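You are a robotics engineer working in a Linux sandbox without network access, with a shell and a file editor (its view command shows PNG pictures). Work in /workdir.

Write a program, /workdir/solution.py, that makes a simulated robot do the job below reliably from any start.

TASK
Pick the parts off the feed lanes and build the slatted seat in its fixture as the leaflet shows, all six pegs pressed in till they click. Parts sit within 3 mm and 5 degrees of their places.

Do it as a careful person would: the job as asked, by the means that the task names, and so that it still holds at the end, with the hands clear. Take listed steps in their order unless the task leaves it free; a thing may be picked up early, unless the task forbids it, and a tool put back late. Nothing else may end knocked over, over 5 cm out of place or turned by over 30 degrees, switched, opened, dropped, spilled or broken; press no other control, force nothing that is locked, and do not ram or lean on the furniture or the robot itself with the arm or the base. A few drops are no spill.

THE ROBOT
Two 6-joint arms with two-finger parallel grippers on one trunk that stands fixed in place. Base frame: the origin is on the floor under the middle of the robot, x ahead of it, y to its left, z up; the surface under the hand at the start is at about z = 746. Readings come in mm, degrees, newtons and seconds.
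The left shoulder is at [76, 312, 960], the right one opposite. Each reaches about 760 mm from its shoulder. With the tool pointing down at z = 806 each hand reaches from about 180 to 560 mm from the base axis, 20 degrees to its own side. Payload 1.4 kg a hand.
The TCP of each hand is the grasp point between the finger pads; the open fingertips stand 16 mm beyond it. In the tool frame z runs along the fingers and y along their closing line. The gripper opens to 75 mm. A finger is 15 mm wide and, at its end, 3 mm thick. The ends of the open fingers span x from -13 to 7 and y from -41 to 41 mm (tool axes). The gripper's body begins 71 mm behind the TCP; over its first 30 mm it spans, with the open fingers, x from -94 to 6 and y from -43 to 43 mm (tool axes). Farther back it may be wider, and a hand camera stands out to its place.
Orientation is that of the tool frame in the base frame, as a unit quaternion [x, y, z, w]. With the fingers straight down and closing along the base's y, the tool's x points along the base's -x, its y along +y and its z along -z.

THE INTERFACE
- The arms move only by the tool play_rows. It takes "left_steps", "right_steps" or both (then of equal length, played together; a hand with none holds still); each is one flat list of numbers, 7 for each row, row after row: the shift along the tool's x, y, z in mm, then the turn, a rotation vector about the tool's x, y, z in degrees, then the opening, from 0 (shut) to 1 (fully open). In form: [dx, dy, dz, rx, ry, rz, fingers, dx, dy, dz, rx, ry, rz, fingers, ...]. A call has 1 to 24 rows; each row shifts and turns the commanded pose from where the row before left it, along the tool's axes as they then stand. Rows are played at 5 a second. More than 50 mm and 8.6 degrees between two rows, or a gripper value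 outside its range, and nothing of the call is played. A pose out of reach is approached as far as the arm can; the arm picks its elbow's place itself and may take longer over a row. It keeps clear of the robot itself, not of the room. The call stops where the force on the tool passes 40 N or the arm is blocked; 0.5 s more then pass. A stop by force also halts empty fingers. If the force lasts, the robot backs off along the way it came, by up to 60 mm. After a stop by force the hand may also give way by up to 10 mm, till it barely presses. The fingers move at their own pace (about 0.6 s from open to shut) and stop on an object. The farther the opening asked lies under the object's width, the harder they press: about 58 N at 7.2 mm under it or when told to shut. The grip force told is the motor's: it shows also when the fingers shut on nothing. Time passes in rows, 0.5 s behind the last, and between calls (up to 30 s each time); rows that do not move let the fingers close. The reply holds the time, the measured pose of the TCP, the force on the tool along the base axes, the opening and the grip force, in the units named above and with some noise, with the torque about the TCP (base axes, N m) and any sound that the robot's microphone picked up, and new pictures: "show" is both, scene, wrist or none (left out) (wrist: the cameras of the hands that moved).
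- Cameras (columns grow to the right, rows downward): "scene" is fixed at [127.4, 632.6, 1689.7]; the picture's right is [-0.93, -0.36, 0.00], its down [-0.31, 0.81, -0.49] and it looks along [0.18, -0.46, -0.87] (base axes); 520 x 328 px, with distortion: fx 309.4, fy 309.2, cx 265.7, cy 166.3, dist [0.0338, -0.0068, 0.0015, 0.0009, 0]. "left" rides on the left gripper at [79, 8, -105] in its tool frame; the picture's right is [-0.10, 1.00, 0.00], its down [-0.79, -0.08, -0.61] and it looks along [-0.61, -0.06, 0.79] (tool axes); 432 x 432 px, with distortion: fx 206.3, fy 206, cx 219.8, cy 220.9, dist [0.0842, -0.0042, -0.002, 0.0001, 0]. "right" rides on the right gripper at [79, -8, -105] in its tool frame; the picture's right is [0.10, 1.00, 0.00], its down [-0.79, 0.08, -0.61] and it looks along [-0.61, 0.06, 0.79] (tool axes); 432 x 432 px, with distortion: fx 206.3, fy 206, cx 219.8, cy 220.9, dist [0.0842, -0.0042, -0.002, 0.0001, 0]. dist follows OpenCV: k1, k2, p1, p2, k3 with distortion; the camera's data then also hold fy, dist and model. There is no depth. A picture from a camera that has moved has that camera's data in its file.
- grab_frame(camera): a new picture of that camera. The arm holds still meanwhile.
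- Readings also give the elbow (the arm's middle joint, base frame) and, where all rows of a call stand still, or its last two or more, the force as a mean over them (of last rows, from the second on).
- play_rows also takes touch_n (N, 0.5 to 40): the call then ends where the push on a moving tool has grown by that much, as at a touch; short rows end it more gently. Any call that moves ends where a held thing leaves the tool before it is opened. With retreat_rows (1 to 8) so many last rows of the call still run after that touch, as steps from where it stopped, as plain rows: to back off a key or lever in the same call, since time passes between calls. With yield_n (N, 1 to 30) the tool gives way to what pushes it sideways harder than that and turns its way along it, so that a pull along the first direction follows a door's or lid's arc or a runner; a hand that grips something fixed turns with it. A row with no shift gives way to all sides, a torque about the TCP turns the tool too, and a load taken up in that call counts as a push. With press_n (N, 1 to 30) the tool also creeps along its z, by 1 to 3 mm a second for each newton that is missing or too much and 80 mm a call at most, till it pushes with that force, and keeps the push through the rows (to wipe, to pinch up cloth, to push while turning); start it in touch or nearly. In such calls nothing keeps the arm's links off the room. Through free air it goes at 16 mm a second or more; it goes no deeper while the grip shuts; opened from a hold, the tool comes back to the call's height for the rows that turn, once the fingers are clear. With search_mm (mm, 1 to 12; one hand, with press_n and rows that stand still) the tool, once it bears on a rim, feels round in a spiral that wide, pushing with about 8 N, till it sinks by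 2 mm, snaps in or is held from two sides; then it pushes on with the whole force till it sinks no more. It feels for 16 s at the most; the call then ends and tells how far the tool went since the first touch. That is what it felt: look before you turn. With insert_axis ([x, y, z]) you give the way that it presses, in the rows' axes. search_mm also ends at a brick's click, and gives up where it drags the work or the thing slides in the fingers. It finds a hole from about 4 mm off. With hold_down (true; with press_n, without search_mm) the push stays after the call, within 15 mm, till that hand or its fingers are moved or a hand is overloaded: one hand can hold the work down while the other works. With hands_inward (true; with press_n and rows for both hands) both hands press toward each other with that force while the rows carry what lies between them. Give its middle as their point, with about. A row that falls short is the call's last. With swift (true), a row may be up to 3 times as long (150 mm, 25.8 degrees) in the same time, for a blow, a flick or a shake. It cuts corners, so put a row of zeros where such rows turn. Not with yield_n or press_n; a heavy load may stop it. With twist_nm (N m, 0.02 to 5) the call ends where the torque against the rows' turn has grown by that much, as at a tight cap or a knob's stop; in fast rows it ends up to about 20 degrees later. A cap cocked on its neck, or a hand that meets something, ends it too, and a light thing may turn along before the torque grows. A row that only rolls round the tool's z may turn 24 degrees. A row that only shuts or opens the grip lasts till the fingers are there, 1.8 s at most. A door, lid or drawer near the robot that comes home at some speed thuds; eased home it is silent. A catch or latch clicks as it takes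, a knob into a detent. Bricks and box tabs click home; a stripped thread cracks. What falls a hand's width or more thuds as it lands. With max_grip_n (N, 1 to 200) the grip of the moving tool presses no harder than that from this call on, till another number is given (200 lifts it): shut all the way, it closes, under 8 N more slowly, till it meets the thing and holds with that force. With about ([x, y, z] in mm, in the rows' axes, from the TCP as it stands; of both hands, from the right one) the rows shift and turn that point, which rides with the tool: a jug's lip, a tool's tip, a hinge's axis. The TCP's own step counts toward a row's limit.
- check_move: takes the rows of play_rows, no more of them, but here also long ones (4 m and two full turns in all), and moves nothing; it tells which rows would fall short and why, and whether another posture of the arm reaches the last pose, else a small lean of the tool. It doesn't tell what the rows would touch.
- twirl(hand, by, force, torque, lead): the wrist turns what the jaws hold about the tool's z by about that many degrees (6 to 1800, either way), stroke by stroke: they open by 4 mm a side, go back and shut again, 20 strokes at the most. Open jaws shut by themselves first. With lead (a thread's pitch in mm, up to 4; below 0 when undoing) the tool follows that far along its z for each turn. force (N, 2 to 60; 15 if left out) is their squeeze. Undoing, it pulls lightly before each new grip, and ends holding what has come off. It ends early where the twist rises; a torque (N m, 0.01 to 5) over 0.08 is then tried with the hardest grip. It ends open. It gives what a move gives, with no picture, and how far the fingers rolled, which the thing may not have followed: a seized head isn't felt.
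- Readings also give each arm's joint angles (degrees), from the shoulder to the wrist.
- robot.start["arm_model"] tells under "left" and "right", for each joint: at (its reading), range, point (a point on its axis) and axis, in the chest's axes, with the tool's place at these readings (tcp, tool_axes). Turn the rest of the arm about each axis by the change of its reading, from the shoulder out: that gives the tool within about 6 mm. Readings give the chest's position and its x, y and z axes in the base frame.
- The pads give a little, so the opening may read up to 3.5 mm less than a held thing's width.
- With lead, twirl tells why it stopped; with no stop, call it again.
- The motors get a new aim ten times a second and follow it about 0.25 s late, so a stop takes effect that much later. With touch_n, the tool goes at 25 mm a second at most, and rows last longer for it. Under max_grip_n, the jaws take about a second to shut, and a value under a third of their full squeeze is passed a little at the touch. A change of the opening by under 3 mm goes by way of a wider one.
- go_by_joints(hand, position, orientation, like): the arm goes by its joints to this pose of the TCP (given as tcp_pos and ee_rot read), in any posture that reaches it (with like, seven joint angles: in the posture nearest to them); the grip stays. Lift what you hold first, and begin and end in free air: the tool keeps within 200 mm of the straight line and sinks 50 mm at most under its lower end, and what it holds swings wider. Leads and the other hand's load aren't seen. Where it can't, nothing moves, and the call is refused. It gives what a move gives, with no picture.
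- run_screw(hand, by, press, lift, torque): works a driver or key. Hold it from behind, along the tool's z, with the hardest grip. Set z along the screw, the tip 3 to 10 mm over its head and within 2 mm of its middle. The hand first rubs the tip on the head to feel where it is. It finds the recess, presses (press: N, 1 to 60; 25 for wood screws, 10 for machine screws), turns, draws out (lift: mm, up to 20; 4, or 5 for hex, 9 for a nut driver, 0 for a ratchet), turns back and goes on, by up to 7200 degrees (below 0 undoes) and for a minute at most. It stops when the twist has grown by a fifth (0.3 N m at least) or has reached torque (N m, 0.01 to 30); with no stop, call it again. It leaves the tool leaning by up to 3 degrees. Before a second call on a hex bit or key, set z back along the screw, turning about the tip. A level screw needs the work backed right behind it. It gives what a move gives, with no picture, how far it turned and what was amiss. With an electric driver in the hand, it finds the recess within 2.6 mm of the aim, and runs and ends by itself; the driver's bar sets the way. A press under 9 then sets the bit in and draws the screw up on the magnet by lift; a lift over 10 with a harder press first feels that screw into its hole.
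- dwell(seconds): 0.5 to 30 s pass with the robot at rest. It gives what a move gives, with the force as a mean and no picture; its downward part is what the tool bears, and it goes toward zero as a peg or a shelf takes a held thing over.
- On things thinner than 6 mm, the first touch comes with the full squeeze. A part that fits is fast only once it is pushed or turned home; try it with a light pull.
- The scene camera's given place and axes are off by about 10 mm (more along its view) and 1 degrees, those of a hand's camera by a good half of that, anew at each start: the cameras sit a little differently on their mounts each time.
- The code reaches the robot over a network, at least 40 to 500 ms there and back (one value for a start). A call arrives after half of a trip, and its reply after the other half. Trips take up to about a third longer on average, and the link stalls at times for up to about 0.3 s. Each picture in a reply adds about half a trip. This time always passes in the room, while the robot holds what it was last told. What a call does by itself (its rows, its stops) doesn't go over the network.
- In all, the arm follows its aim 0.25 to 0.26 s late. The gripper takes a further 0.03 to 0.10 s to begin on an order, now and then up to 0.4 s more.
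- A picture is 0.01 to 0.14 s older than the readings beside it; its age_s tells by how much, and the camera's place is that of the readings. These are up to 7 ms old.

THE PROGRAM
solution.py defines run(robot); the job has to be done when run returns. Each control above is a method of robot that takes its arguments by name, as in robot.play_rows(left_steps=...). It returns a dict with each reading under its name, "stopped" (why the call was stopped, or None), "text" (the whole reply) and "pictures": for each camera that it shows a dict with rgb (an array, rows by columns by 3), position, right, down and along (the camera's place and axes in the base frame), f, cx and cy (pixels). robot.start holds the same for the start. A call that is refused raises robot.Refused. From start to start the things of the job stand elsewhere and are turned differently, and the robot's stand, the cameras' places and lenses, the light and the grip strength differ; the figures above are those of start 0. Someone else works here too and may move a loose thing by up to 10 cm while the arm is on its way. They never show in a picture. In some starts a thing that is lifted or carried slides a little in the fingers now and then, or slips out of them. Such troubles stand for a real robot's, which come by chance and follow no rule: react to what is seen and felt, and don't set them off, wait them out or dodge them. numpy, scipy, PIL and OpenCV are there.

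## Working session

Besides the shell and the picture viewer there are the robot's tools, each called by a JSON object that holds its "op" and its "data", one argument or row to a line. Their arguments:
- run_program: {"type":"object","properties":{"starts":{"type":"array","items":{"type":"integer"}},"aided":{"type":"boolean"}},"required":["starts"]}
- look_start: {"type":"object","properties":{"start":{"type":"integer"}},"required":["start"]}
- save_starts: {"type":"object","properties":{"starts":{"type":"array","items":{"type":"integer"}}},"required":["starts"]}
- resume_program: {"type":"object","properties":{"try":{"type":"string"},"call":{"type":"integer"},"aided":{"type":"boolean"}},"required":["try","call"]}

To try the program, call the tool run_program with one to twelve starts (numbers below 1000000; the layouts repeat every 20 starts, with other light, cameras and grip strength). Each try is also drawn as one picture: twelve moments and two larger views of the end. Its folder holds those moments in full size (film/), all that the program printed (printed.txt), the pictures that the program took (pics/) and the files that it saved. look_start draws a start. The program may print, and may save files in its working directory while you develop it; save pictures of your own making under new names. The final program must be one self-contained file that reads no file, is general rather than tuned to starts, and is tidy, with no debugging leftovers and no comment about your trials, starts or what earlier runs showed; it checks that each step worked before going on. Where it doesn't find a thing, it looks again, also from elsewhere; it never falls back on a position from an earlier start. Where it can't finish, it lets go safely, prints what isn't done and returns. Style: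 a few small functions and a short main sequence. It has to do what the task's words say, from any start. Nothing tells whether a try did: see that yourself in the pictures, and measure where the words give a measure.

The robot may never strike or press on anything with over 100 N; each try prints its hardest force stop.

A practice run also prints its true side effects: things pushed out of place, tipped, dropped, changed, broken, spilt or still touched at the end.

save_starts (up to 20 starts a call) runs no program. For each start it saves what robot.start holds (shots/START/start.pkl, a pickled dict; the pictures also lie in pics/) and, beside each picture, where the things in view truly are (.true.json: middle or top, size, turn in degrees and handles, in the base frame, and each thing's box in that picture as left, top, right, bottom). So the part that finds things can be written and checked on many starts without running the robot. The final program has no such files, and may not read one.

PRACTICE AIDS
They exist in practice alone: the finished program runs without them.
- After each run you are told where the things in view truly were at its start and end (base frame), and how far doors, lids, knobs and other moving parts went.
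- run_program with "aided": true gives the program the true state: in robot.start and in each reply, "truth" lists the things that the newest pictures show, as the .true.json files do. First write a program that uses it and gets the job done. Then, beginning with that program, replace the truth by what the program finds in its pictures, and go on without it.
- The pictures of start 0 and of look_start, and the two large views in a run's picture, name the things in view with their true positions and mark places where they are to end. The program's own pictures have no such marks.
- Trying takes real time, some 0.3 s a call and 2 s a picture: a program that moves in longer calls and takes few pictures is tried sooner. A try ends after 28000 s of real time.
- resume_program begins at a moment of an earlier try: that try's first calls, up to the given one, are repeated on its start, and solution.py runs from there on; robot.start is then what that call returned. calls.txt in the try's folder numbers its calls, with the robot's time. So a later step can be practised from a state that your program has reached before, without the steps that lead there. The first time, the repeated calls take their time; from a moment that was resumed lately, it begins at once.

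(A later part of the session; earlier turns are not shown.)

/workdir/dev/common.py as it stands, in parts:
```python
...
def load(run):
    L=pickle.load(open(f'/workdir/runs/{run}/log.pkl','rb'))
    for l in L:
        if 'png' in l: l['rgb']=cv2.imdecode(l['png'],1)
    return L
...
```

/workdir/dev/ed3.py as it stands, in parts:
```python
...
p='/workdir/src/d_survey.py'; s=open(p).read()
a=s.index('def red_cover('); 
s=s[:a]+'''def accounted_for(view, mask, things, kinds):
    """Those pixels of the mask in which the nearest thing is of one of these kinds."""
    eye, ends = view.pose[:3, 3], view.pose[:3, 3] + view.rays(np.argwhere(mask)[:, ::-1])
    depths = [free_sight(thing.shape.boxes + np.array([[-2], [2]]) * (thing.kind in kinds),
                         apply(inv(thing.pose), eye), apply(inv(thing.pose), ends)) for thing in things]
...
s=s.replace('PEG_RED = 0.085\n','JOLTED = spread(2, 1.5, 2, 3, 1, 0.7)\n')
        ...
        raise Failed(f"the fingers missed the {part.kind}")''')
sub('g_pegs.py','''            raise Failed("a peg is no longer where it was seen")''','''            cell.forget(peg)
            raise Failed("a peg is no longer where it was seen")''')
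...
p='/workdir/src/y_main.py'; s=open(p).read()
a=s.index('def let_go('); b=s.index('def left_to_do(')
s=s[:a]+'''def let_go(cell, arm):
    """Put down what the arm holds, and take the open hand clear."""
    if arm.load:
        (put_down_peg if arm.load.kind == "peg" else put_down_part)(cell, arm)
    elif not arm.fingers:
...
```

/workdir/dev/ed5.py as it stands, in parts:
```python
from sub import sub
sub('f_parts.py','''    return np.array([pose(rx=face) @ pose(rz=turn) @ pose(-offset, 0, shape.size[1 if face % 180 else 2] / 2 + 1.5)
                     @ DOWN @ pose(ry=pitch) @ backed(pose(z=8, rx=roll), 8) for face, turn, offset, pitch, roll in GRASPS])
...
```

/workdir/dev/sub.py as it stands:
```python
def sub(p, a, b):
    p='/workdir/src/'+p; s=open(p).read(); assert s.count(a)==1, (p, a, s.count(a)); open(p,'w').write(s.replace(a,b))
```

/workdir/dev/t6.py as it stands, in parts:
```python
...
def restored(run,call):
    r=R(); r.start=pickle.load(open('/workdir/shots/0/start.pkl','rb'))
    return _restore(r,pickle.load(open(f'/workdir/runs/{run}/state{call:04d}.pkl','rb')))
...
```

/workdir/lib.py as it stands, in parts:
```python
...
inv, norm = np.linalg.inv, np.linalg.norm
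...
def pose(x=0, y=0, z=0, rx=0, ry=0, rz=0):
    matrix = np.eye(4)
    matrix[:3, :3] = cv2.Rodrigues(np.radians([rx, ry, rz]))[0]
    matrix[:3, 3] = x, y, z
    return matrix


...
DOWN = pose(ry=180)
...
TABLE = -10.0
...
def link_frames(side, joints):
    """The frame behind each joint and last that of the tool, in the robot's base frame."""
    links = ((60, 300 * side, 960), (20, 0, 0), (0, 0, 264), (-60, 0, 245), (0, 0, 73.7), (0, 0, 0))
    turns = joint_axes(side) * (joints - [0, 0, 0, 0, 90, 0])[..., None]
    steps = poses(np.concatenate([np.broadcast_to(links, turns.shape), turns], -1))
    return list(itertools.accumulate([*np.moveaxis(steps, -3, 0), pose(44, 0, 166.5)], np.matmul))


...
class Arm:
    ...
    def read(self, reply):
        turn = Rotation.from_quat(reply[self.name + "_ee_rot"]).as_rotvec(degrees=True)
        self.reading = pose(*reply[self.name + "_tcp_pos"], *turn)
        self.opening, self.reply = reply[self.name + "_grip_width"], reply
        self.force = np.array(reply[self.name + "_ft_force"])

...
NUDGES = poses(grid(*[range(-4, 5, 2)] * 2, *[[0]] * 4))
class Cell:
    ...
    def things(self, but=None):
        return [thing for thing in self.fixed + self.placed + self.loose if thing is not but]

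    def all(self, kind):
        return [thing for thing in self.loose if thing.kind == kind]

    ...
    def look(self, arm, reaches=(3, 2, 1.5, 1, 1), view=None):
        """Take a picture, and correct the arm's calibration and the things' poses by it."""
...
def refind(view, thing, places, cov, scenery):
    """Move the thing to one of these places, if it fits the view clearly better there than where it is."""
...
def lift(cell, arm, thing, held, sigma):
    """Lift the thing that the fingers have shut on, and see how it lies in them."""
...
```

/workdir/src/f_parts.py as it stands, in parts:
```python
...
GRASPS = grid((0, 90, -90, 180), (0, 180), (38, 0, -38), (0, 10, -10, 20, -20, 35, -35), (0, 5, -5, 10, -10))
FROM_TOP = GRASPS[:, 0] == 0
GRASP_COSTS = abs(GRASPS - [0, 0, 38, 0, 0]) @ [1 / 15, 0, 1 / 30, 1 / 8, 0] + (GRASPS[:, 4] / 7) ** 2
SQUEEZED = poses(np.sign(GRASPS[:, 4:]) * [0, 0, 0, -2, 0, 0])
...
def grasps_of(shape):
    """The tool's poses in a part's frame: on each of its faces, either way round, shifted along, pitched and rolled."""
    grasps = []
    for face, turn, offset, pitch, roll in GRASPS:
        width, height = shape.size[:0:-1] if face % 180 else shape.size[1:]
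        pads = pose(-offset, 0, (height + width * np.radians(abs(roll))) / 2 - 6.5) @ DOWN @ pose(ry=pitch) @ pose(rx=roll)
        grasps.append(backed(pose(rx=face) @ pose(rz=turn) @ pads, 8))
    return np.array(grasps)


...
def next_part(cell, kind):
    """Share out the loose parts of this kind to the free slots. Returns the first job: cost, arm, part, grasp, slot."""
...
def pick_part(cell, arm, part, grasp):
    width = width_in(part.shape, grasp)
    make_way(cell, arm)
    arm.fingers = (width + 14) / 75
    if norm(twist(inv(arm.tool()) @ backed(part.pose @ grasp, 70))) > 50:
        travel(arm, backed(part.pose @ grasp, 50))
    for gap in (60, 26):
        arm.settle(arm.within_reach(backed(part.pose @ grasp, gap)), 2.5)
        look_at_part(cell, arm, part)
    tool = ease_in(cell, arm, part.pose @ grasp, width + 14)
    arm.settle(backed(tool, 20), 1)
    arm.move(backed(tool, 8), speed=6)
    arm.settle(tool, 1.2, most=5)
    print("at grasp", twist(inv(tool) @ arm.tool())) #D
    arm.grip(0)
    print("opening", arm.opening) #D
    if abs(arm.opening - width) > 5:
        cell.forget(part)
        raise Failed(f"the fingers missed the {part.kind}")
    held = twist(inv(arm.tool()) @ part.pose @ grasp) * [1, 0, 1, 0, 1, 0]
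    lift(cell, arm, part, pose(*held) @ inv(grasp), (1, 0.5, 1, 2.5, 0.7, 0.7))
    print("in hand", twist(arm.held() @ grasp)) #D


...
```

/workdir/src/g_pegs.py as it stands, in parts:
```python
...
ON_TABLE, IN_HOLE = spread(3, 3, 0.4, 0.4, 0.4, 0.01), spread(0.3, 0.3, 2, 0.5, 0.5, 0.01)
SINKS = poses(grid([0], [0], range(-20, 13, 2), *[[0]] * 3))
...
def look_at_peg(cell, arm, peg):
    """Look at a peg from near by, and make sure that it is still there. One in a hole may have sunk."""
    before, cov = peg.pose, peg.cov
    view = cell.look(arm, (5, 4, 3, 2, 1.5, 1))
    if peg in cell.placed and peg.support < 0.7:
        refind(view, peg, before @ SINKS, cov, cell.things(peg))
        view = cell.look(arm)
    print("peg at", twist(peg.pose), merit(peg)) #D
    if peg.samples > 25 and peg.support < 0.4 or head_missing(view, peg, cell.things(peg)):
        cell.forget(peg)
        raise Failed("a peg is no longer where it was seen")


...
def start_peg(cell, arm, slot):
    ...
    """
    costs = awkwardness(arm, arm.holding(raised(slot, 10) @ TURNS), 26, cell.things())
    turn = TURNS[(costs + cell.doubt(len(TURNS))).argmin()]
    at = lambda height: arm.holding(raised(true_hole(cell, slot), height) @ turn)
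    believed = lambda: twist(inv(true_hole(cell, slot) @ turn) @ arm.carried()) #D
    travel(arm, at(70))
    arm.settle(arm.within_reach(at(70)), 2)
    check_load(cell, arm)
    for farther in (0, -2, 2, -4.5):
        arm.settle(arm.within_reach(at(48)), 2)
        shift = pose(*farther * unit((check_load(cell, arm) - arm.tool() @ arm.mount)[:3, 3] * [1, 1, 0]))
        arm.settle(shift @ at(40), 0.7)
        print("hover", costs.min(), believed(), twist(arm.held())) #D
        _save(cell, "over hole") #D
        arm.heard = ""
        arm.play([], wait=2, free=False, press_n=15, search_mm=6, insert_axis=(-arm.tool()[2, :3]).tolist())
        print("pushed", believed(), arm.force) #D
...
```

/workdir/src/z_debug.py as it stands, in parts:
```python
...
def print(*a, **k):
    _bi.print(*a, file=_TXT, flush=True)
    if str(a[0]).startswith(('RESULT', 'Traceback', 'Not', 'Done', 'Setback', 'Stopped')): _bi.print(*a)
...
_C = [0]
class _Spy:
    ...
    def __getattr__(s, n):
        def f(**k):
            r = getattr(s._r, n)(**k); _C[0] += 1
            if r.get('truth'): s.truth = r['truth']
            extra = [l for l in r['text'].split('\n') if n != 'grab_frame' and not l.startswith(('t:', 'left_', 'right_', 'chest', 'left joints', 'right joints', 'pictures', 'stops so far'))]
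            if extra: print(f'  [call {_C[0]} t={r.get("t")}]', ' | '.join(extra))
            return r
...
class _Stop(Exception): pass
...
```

```bash
cd /workdir && cp -r src src_bak10 && cd dev && python3 - <<'EOF'
from sub import sub
sub('f_parts.py','''GRASP_COSTS = abs(GRASPS - [0, 0, 38, 0, 0]) @ [1 / 15, 0, 1 / 30, 1 / 8, 0] + (GRASPS[:, 4] / 7) ** 2''',
 '''GRASP_COSTS = abs(GRASPS - [0, 0, 38, 0, 0]) @ [1 / 15, 0, 1 / 30, 1 / 12, 0] + ((GRASPS[:, 3:] / [17, 7]) ** 2).sum(1)''')
sub('f_parts.py','''@ DOWN @ pose(ry=pitch) @ pose(rx=roll)''','''@ DOWN @ pose(rx=roll) @ pose(ry=pitch)''')
sub('f_parts.py','''shifted along, pitched and rolled."""''','''shifted along, rolled and pitched."""''')
sub('f_parts.py','''    lift(cell, arm, part, pose(*held) @ inv(grasp), (1, 0.5, 1, 2.5, 0.7, 0.7))''',
 '''    lift(cell, arm, part, pose(*held) @ inv(grasp), (1, 0.5, 1, 2.5, 0.7, 0.7 + 2 * abs(grasp[0, 2])))''')
sub('g_pegs.py','''    """Look at a peg from near by, and make sure that it is still there. One in a hole may have sunk."""
    before, cov = peg.pose, peg.cov
    view = cell.look(arm, (5, 4, 3, 2, 1.5, 1))
    if peg in cell.placed and peg.support < 0.7:
        refind(view, peg, before @ SINKS, cov, cell.things(peg))
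        view = cell.look(arm)''','''    """Look at a peg from near by, and make sure that it is still there. One in a hole may have sunk."""
    before, cov = peg.pose, peg.cov
    view = cell.look(arm, (5, 4, 3, 2, 1.5, 1))
    if peg.support < 0.7 and (peg in cell.placed or peg.samples > 25):
        refind(view, peg, before @ (SINKS if peg in cell.placed else NUDGES), cov, cell.things(peg))
        view = cell.look(arm)''')
sub('g_pegs.py','for farther in (0, -2, 2, -4.5):','for farther in (-0.8, -2.8, 1.5, -5):')
EOF
cd .. && cat src/x_t32.txt; cat mk.sh; sh mk.sh x_t32.txt; cat > dev/u7.py <<'EOF'
from t6 import *
import glob,re
# replay 415 look98 through look_at_peg
L={l['n']:l for l in load('034_start415')}
cps=[int(m) for m in re.findall(r'== checkpoint (\d+)',open('/workdir/runs/034_start415/trace.txt').read())]
call=max(c for c in cps if c<=L[98]['call']); cell=restored('034_start415',call); l=L[98]
arm=[a for a in cell.arms if a.name==l['arm']][0]; arm.opening=l['opening']
K=l['lens']; pic=dict(rgb=l['rgb'],f=K[0,0],fy=K[1,1],cx=K[0,2],cy=K[1,2],dist=l['dist'])
arm.reading=link_frames(arm.side,l['joints'])[-1]; arm.picture=lambda: pic
est=[t for t in l['things'] if t[0]=='peg' and abs(t[3]-0.52)<0.01][0][1]
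peg=min(cell.all('peg'),key=lambda p:norm((p.pose-est)[:3,3])); print('before',peg.pose[:3,3]); peg.pose=pose(*peg.pose[:2,3],TABLE+40); peg.cov=ON_TABLE
look_at_peg(cell,arm,peg); print(peg.pose[:3,3],peg.support,[np.array(t['centre'])-[430,50,750] for t in l['truth'] if t['name']=='brown peg'])
# plans for the cross rails in the far layouts
for run in ('034_start407','034_start409','034_start411','034_start412','034_start415','034_start416','034_start419','034_start414'):
    for c,k in re.findall(r'== checkpoint (\d+) (cross rail|brown slat)',open(f'/workdir/runs/{run}/trace.txt').read()):
        cell=restored(run,int(c)); print(run[-3:],k,end=' '); next_part(cell,k)
EOF
cd dev; python3 u7.py | cut -c1-200
```

```text
_LIMIT = 6500
cd /workdir/src; cat [a-y]_*.py > ../lib.py
if [ "$1" = final ]; then grep -v '#D$' ../lib.py > ../solution.py; else cat ../lib.py z_debug.py ${1:-} > ../solution.py; fi
python3 -m py_compile ../solution.py
before [ 243.06 -182.2    31.56]
  refind peg [-12.49  -4.81  -0.29   0.05  -0.03   0.  ] 0.42 0.71 JUMP
peg at [ 239.37 -185.15   30.      0.05   -0.02   -0.  ] 0.710384096261769
[ 239.37 -185.15   30.  ] 0.9104922923918448 [array([ 203., -176.,   12.]), array([193., -44.,  12.]), array([ 241., -184.,   12.]), array([193., 131.,  12.]), array([  0., -90.,  30.]), array([253., 
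407 brown slat plan [ 4.06 16.5 ] right [  -0.08 -394.03   40.53   45.59   -0.02   -0.02] [-58.   0.  90.] [ 0.  0. 38.  0.  0.] 0.6
407 brown slat plan [12.01] right [  -0.08 -394.03   40.53   45.59   -0.02   -0.02] [58.  0. 90.] [  0.   0.  38. -20.   5.] 1.0
407 cross rail plan [0.92 8.1 ] right [   0.12 -330.5    37.65   45.38    0.14   -0.05] [-116.    0.   90.] [ 0.  0. 38.  0.  0.] 0.6
407 cross rail plan [19.55] right [   0.11 -330.51   37.68   45.39    0.13   -0.05] [116.   0.  90.] [  0.   0.   0. -35.  10.] 4.9
407 cross rail plan [12.07] right [  28.64 -186.58   22.35   23.74    1.45   33.75] [116.   0.  90.] [  0.   0.  38. -35.  10.] 1.8
409 brown slat plan [ 4.22 16.64] right [   0.25 -394.18   39.84   45.25   -0.13    0.04] [-58.   0.  90.] [ 0.  0. 38.  0.  0.] 0.8
409 brown slat plan [16.48] left [ -0.26 343.55  40.63  44.44   0.01   0.  ] [ 58.   0. -90.] [  0.   0.  38. -10.   5.] 7.7
409 cross rail plan [0.93 8.43] right [   0.13 -330.4    37.23   44.28   -0.05   -0.01] [-116.    0.   90.] [ 0.  0. 38.  0.  0.] 0.6
409 cross rail plan [8.42] left [ -0.05 407.45  37.14  44.43   0.02  -0.  ] [116.   0. -90.] [  0.   0.  38. -20. -10.] 1.7
411 brown slat plan [12.05  9.59] left [ -0.11 344.28  39.98  45.48  -0.16  -0.09] [-58.   0. -90.] [ 0.  0. 38.  0. 10.] 3.7
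411 brown slat plan [12.05] right [  -0.06 -394.07   40.54   45.36   -0.04   -0.01] [58.  0. 90.] [  0.   0.  38. -20.   5.] 1.0
411 cross rail plan [0.92 6.23] right [  -0.08 -330.49   37.86   45.07    0.17   -0.08] [-116.    0.   90.] [ 0.  0. 38.  0.  0.] 0.6
411 cross rail plan [6.22] left [ -0.05 407.64  37.11  45.57  -0.     0.04] [116.   0. -90.] [  0.   0.  38. -10. -10.] 1.6
412 brown slat plan [ 4.12 15.72] right [   0.36 -394.     39.63   45.59   -0.19   -0.01] [-58.   0.  90.] [ 0.  0. 38.  0.  0.] 0.7
412 brown slat plan [15.65] left [ -0.38 344.06  39.8   44.52  -0.08   0.08] [ 58.   0. -90.] [ 0.  0. 38.  0.  5.] 8.0
412 brown slat plan [15.78] left [ -0.21 343.85  39.99  44.65  -0.03  -0.05] [ 58.   0. -90.] [ 0.  0. 38.  0.  5.] 8.1
412 cross rail plan [0.94 6.29] right [   0.02 -330.08   38.01   44.25    0.04   -0.05] [-116.    0.   90.] [ 0.  0. 38.  0.  0.] 0.6
412 cross rail plan [6.29] left [ -0.13 407.92  36.58  44.67  -0.19  -0.03] [116.   0. -90.] [  0.   0.  38. -10. -10.] 1.6
415 brown slat plan [ 4.06 14.55] right [   0.88 -394.08   39.56   45.29    0.02   -0.06] [-58.   0.  90.] [ 0.  0. 38.  0.  0.] 0.7
415 brown slat plan [14.52] left [ -0.16 343.99  39.85  44.77  -0.05   0.1 ] [ 58.   0. -90.] [ 0.  0. 38.  0.  5.] 9.0
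415 cross rail plan [0.93 5.91] right [   0.15 -330.21   37.46   44.67   -0.06    0.02] [-116.    0.   90.] [ 0.  0. 38.  0.  0.] 0.6
415 cross rail plan [5.9] left [  0.04 407.91  36.65  44.77  -0.15  -0.02] [116.   0. -90.] [  0.   0.  38. -10. -10.] 1.6
416 brown slat plan [4.05 9.59] right [  -0.13 -394.14   40.91   44.79    0.16   -0.22] [-58.   0.  90.] [ 0.  0. 38.  0.  0.] 0.6
416 brown slat plan [9.59] left [ -0.   344.21  40.3   45.58  -0.06  -0.1 ] [ 58.   0. -90.] [ 0.  0. 38.  0. 10.] 3.7
416 cross rail plan [2.91 0.9 ] left [  0.19 407.63  37.47  45.62  -0.01  -0.04] [116.   0. -90.] [ 0.  0. 38.  0.  0.] 0.6
416 cross rail plan [2.91] right [   0.01 -330.55   37.68   45.37    0.02    0.08] [-116.    0.   90.] [ 0.  0. 38.  0. -5.] 0.9
419 brown slat plan [ 4.06 12.77] right [   0.27 -393.65   40.38   45.42    0.01   -0.1 ] [-58.   0.  90.] [ 0.  0. 38.  0.  0.] 0.7
419 brown slat plan [12.61] left [ -0.24 343.53  40.77  44.8    0.11   0.01] [ 58.   0. -90.] [ 0.  0. 38.  0.  5.] 8.2
419 cross rail plan [0.94 5.57] right [   0.1  -330.03   37.63   44.56   -0.03   -0.01] [-116.    0.   90.] [ 0.  0. 38.  0.  0.] 0.6
419 cross rail plan [5.56] left [ -0.49 407.29  37.88  45.54   0.04  -0.03] [116.   0. -90.] [  0.   0.  38. -20.  -5.] 1.0
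414 brown slat plan [ 4.24 15.53] right [  -0.02 -393.94   40.5    45.52   -0.09   -0.01] [-58.   0.  90.] [ 0.  0. 38.  0.  0.] 0.8
414 brown slat plan [15.53] left [  0.1  344.13  39.73  45.06  -0.19  -0.08] [58.  0. 90.] [  0.   0. -38.   0.  10.] 3.7
414 cross rail plan [0.92 7.59] right [   0.09 -330.31   37.82   45.11    0.07   -0.05] [-116.    0.   90.] [ 0.  0. 38.  0.  0.] 0.6
414 cross rail plan [7.57] left [  0.04 407.91  36.67  45.26  -0.06  -0.07] [116.   0. -90.] [  0.   0.  38. -20. -10.] 1.7
```

```bash
cd /workdir && sed -n 1,24p src/z_debug.py; sed -n 54,127p src/z_debug.py | cut -c1-220; echo "_LIMIT = 7500" > src/x_t35.txt; sh mk.sh x_t35.txt; tail -3 solution.py; cd dev && timeout 300 python3 fake.py 2>&1 | tail -4 | cut -c1-200
```

```text
import pickle as _pk, traceback as _tb
_LOG = []
import time as _tm
_T0 = _tm.time()
import builtins as _bi
_TXT = open('trace.txt', 'w')
def print(*a, **k):
    _bi.print(*a, file=_TXT, flush=True)
    if str(a[0]).startswith(('RESULT', 'Traceback', 'Not', 'Done', 'Setback', 'Stopped')): _bi.print(*a)
_N = [0]
np.set_printoptions(suppress=True, linewidth=200, precision=2)
def _draw(view, things, sc=2):
    im = cv2.resize(view.rgb[..., ::-1].astype('u1'), None, fx=sc, fy=sc, interpolation=cv2.INTER_CUBIC)
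    for th in things:
        keep = th.support, th.samples
        m = match(view, th, things, 1)
        th.support, th.samples = keep
        if m:
            for p, z, w in zip(view.project(apply(view.seen_from(th), m[0])), m[1], m[3]):
                cv2.circle(im, tuple((((p + .5) * sc - .5) * 16).astype(int)), 14, (0, 200, 0) if w > 0 and norm(p - z) < .9 else (0, 0, 255), -1, cv2.LINE_AA, 4)
    return im
_look = Cell.look
    _pk.dump(_LOG, open('log.pkl', 'wb'))


def _thing_out(t):
    return t and dict(kind=t.kind, pose=t.pose, cov=t.cov, held=t.held, support=t.support, samples=t.samples, clicked=t.clicked)
def _thing_in(d):
    if not d: return None
    t = Thing(d['kind'], {**SHAPES, 'fixture': FIXTURE, 'peg': PEG, 'stand': STAND, 'leaflet': globals().get('LEAFLET')}[d['kind']], d['pose'], d['cov'], d['held'])
    t.support, t.samples, t.clicked = d['support'], d['samples'], d.get('clicked', False)
    return t
def _save(cell, tag):
    st = dict(call=_C[0], tag=tag, arms=[dict(name=a.name, told_mount=a.told_mount, fingers=a.fingers, aim=a.aim, lag=a.lag, load=_thing_out(a.load), cal=dict(a.calibration.__dict__)) for a in cell.arms],
              lists={k: [_thing_out(t) for t in v] for k, v in cell.__dict__.items() if isinstance(v, list) and k not in ('arms', 'rests')}, rests=cell.rests)
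    _pk.dump(st, open(f'state{_C[0]:04d}.pkl', 'wb'))
    print(f'== checkpoint {_C[0]} {tag} rt={_tm.time() - _T0:.0f}')
    if tag in SLOTS and _tm.time() - _T0 > _LIMIT or tag == _UNTIL: raise _Stop()
def _restore(robot, st):
    _init = Arm.__init__
    def init(self, robot, name):
        d = [a for a in st['arms'] if a['name'] == name][0]
        self.robot, self.name, self.side = robot, name, 1 if name == 'left' else -1
        self.load, self.fingers, self.heard, self.lag = _thing_in(d['load']), d['fingers'], '', d['lag']
        self.read(robot.start); self.told_mount = d['told_mount']
        self.aim = d['aim'] if d['aim'] is not None else self.reading @ self.lag
        self.calibration = Calibration(self.side, d['cal']['mount']); self.calibration.__dict__.update(d['cal'])
    Arm.__init__ = init
    cell = Cell(robot)
    Arm.__init__ = _init
    for k, v in st['lists'].items(): setattr(cell, k, [_thing_in(t) for t in v])
    cell.rests = st.get('rests', [])
    _C[0] = st['call']
    return cell


class _Stop(Exception): pass
_LIMIT, _DROPS, _SEARCH, _UNTIL = 1e9, {}, False, None
_LAY = np.array([[258, 474, 966, 318, -101, 967], [355, 230, 967, 290, -415, 965], [233, 493, 1013, 317, -102, 967], [245, 482, 1016, 318, -99, 967], [283, 177, 1006, 260, -80, 996], [352, 308, 967, 297, -401, 963], [255
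def _layout(cell):
    s = cell.robot.start
    return int(norm(_LAY - [*s['left_tcp_pos'], *s['right_tcp_pos']], axis=1).argmin())
def _true(cell, part):
    o = np.array([10 * round(-cell.arms[0].calibration.base[0, 3] / 50 + 0.4) * 5 - 20, 50, 750])
    T = [t for t in cell.robot.truth or [] if 'centre' in t and t.get('size', [0])[0] > 250 and t['size'][1] < 50]
    if not T: return ''
    t = min(T, key=lambda t: norm(t['centre'] - o - part.pose[:3, 3]))
    return f"true {t['centre'] - o} yaw {t.get('yaw')} tilt {t.get('tilt')}"
_TRIED = set()
def _variant(cell):
    n = len(cell.placed)
    first = n not in _TRIED; _TRIED.add(n)
    return _SEARCH and first and (n + _layout(cell)) % 3 == 0
def _search(arm, slot):
    for k in range(3):
        arm.play([], wait=2, free=False, press_n=12, search_mm=4, insert_axis=(-arm.tool()[2, :3]).tolist())
        print('searched', seat_miss(arm, slot), f'rt={_tm.time() - _T0:.0f}')
        if seat_miss(arm, slot)[2] < 2: break
_DROPPED = set()
def _trouble(cell, arm, slot):
    n = len(cell.placed) + 1
    share = _DROPS.get((_layout(cell), n))
    if share is None or n in _DROPPED: return
    _DROPPED.add(n)
    here = arm.tool()
    arm.move(arm.within_reach(raised(here, max(CARRY - here[2, 3], 0))))
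    goal = arm.holding(slot)
    if arm.load.kind == 'peg': goal = arm.holding(slot @ TURNS)[awkwardness(arm, arm.holding(raised(slot, 10) @ TURNS), 26, cell.things()).argmin()]
    change = solve_joints(arm.side, arm.reading_for(arm.within_reach(raised(goal, CARRY - goal[2, 3])))) - arm.joints
    path = [link_frames(arm.side, arm.joints + change * s)[-1] for s in np.linspace(0, 1, 21)[1:]]
    k = int(share * 20)
    arm.play(path[:k])
    kind, arm.load, arm.fingers = arm.load.kind, None, 1.0
    arm.play(path[k:k + 3], wait=2)
    arm.grip(0)
    raise Failed(f'practice drop of the {kind}')
    arm.grip(0)
    raise Failed(f'practice drop of the {kind}')
_LIMIT = 7500
    ~~~~~~~~~^^^^^^^^^^^^^^^^^
  File "/workdir/lib.py", line 1594, in start_peg
    raise Failed("a peg does not go into its hole")
lib.Failed: a peg does not go into its hole
```

```bash
cd /workdir/dev && python3 - <<'EOF'
from sub import sub
sub('z_debug.py','''            r = getattr(s._r, n)(**k); _C[0] += 1''','''            if _tm.time() - _T0 > _LIMIT + 500: raise _Stop()
            r = getattr(s._r, n)(**k); _C[0] += 1''')
EOF
cd .. && sh mk.sh x_t35.txt && cp -r src src_bak11 && df -h /workdir | tail -1
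```

```text
/dev/vda        252G   12G   70G  15% /
```

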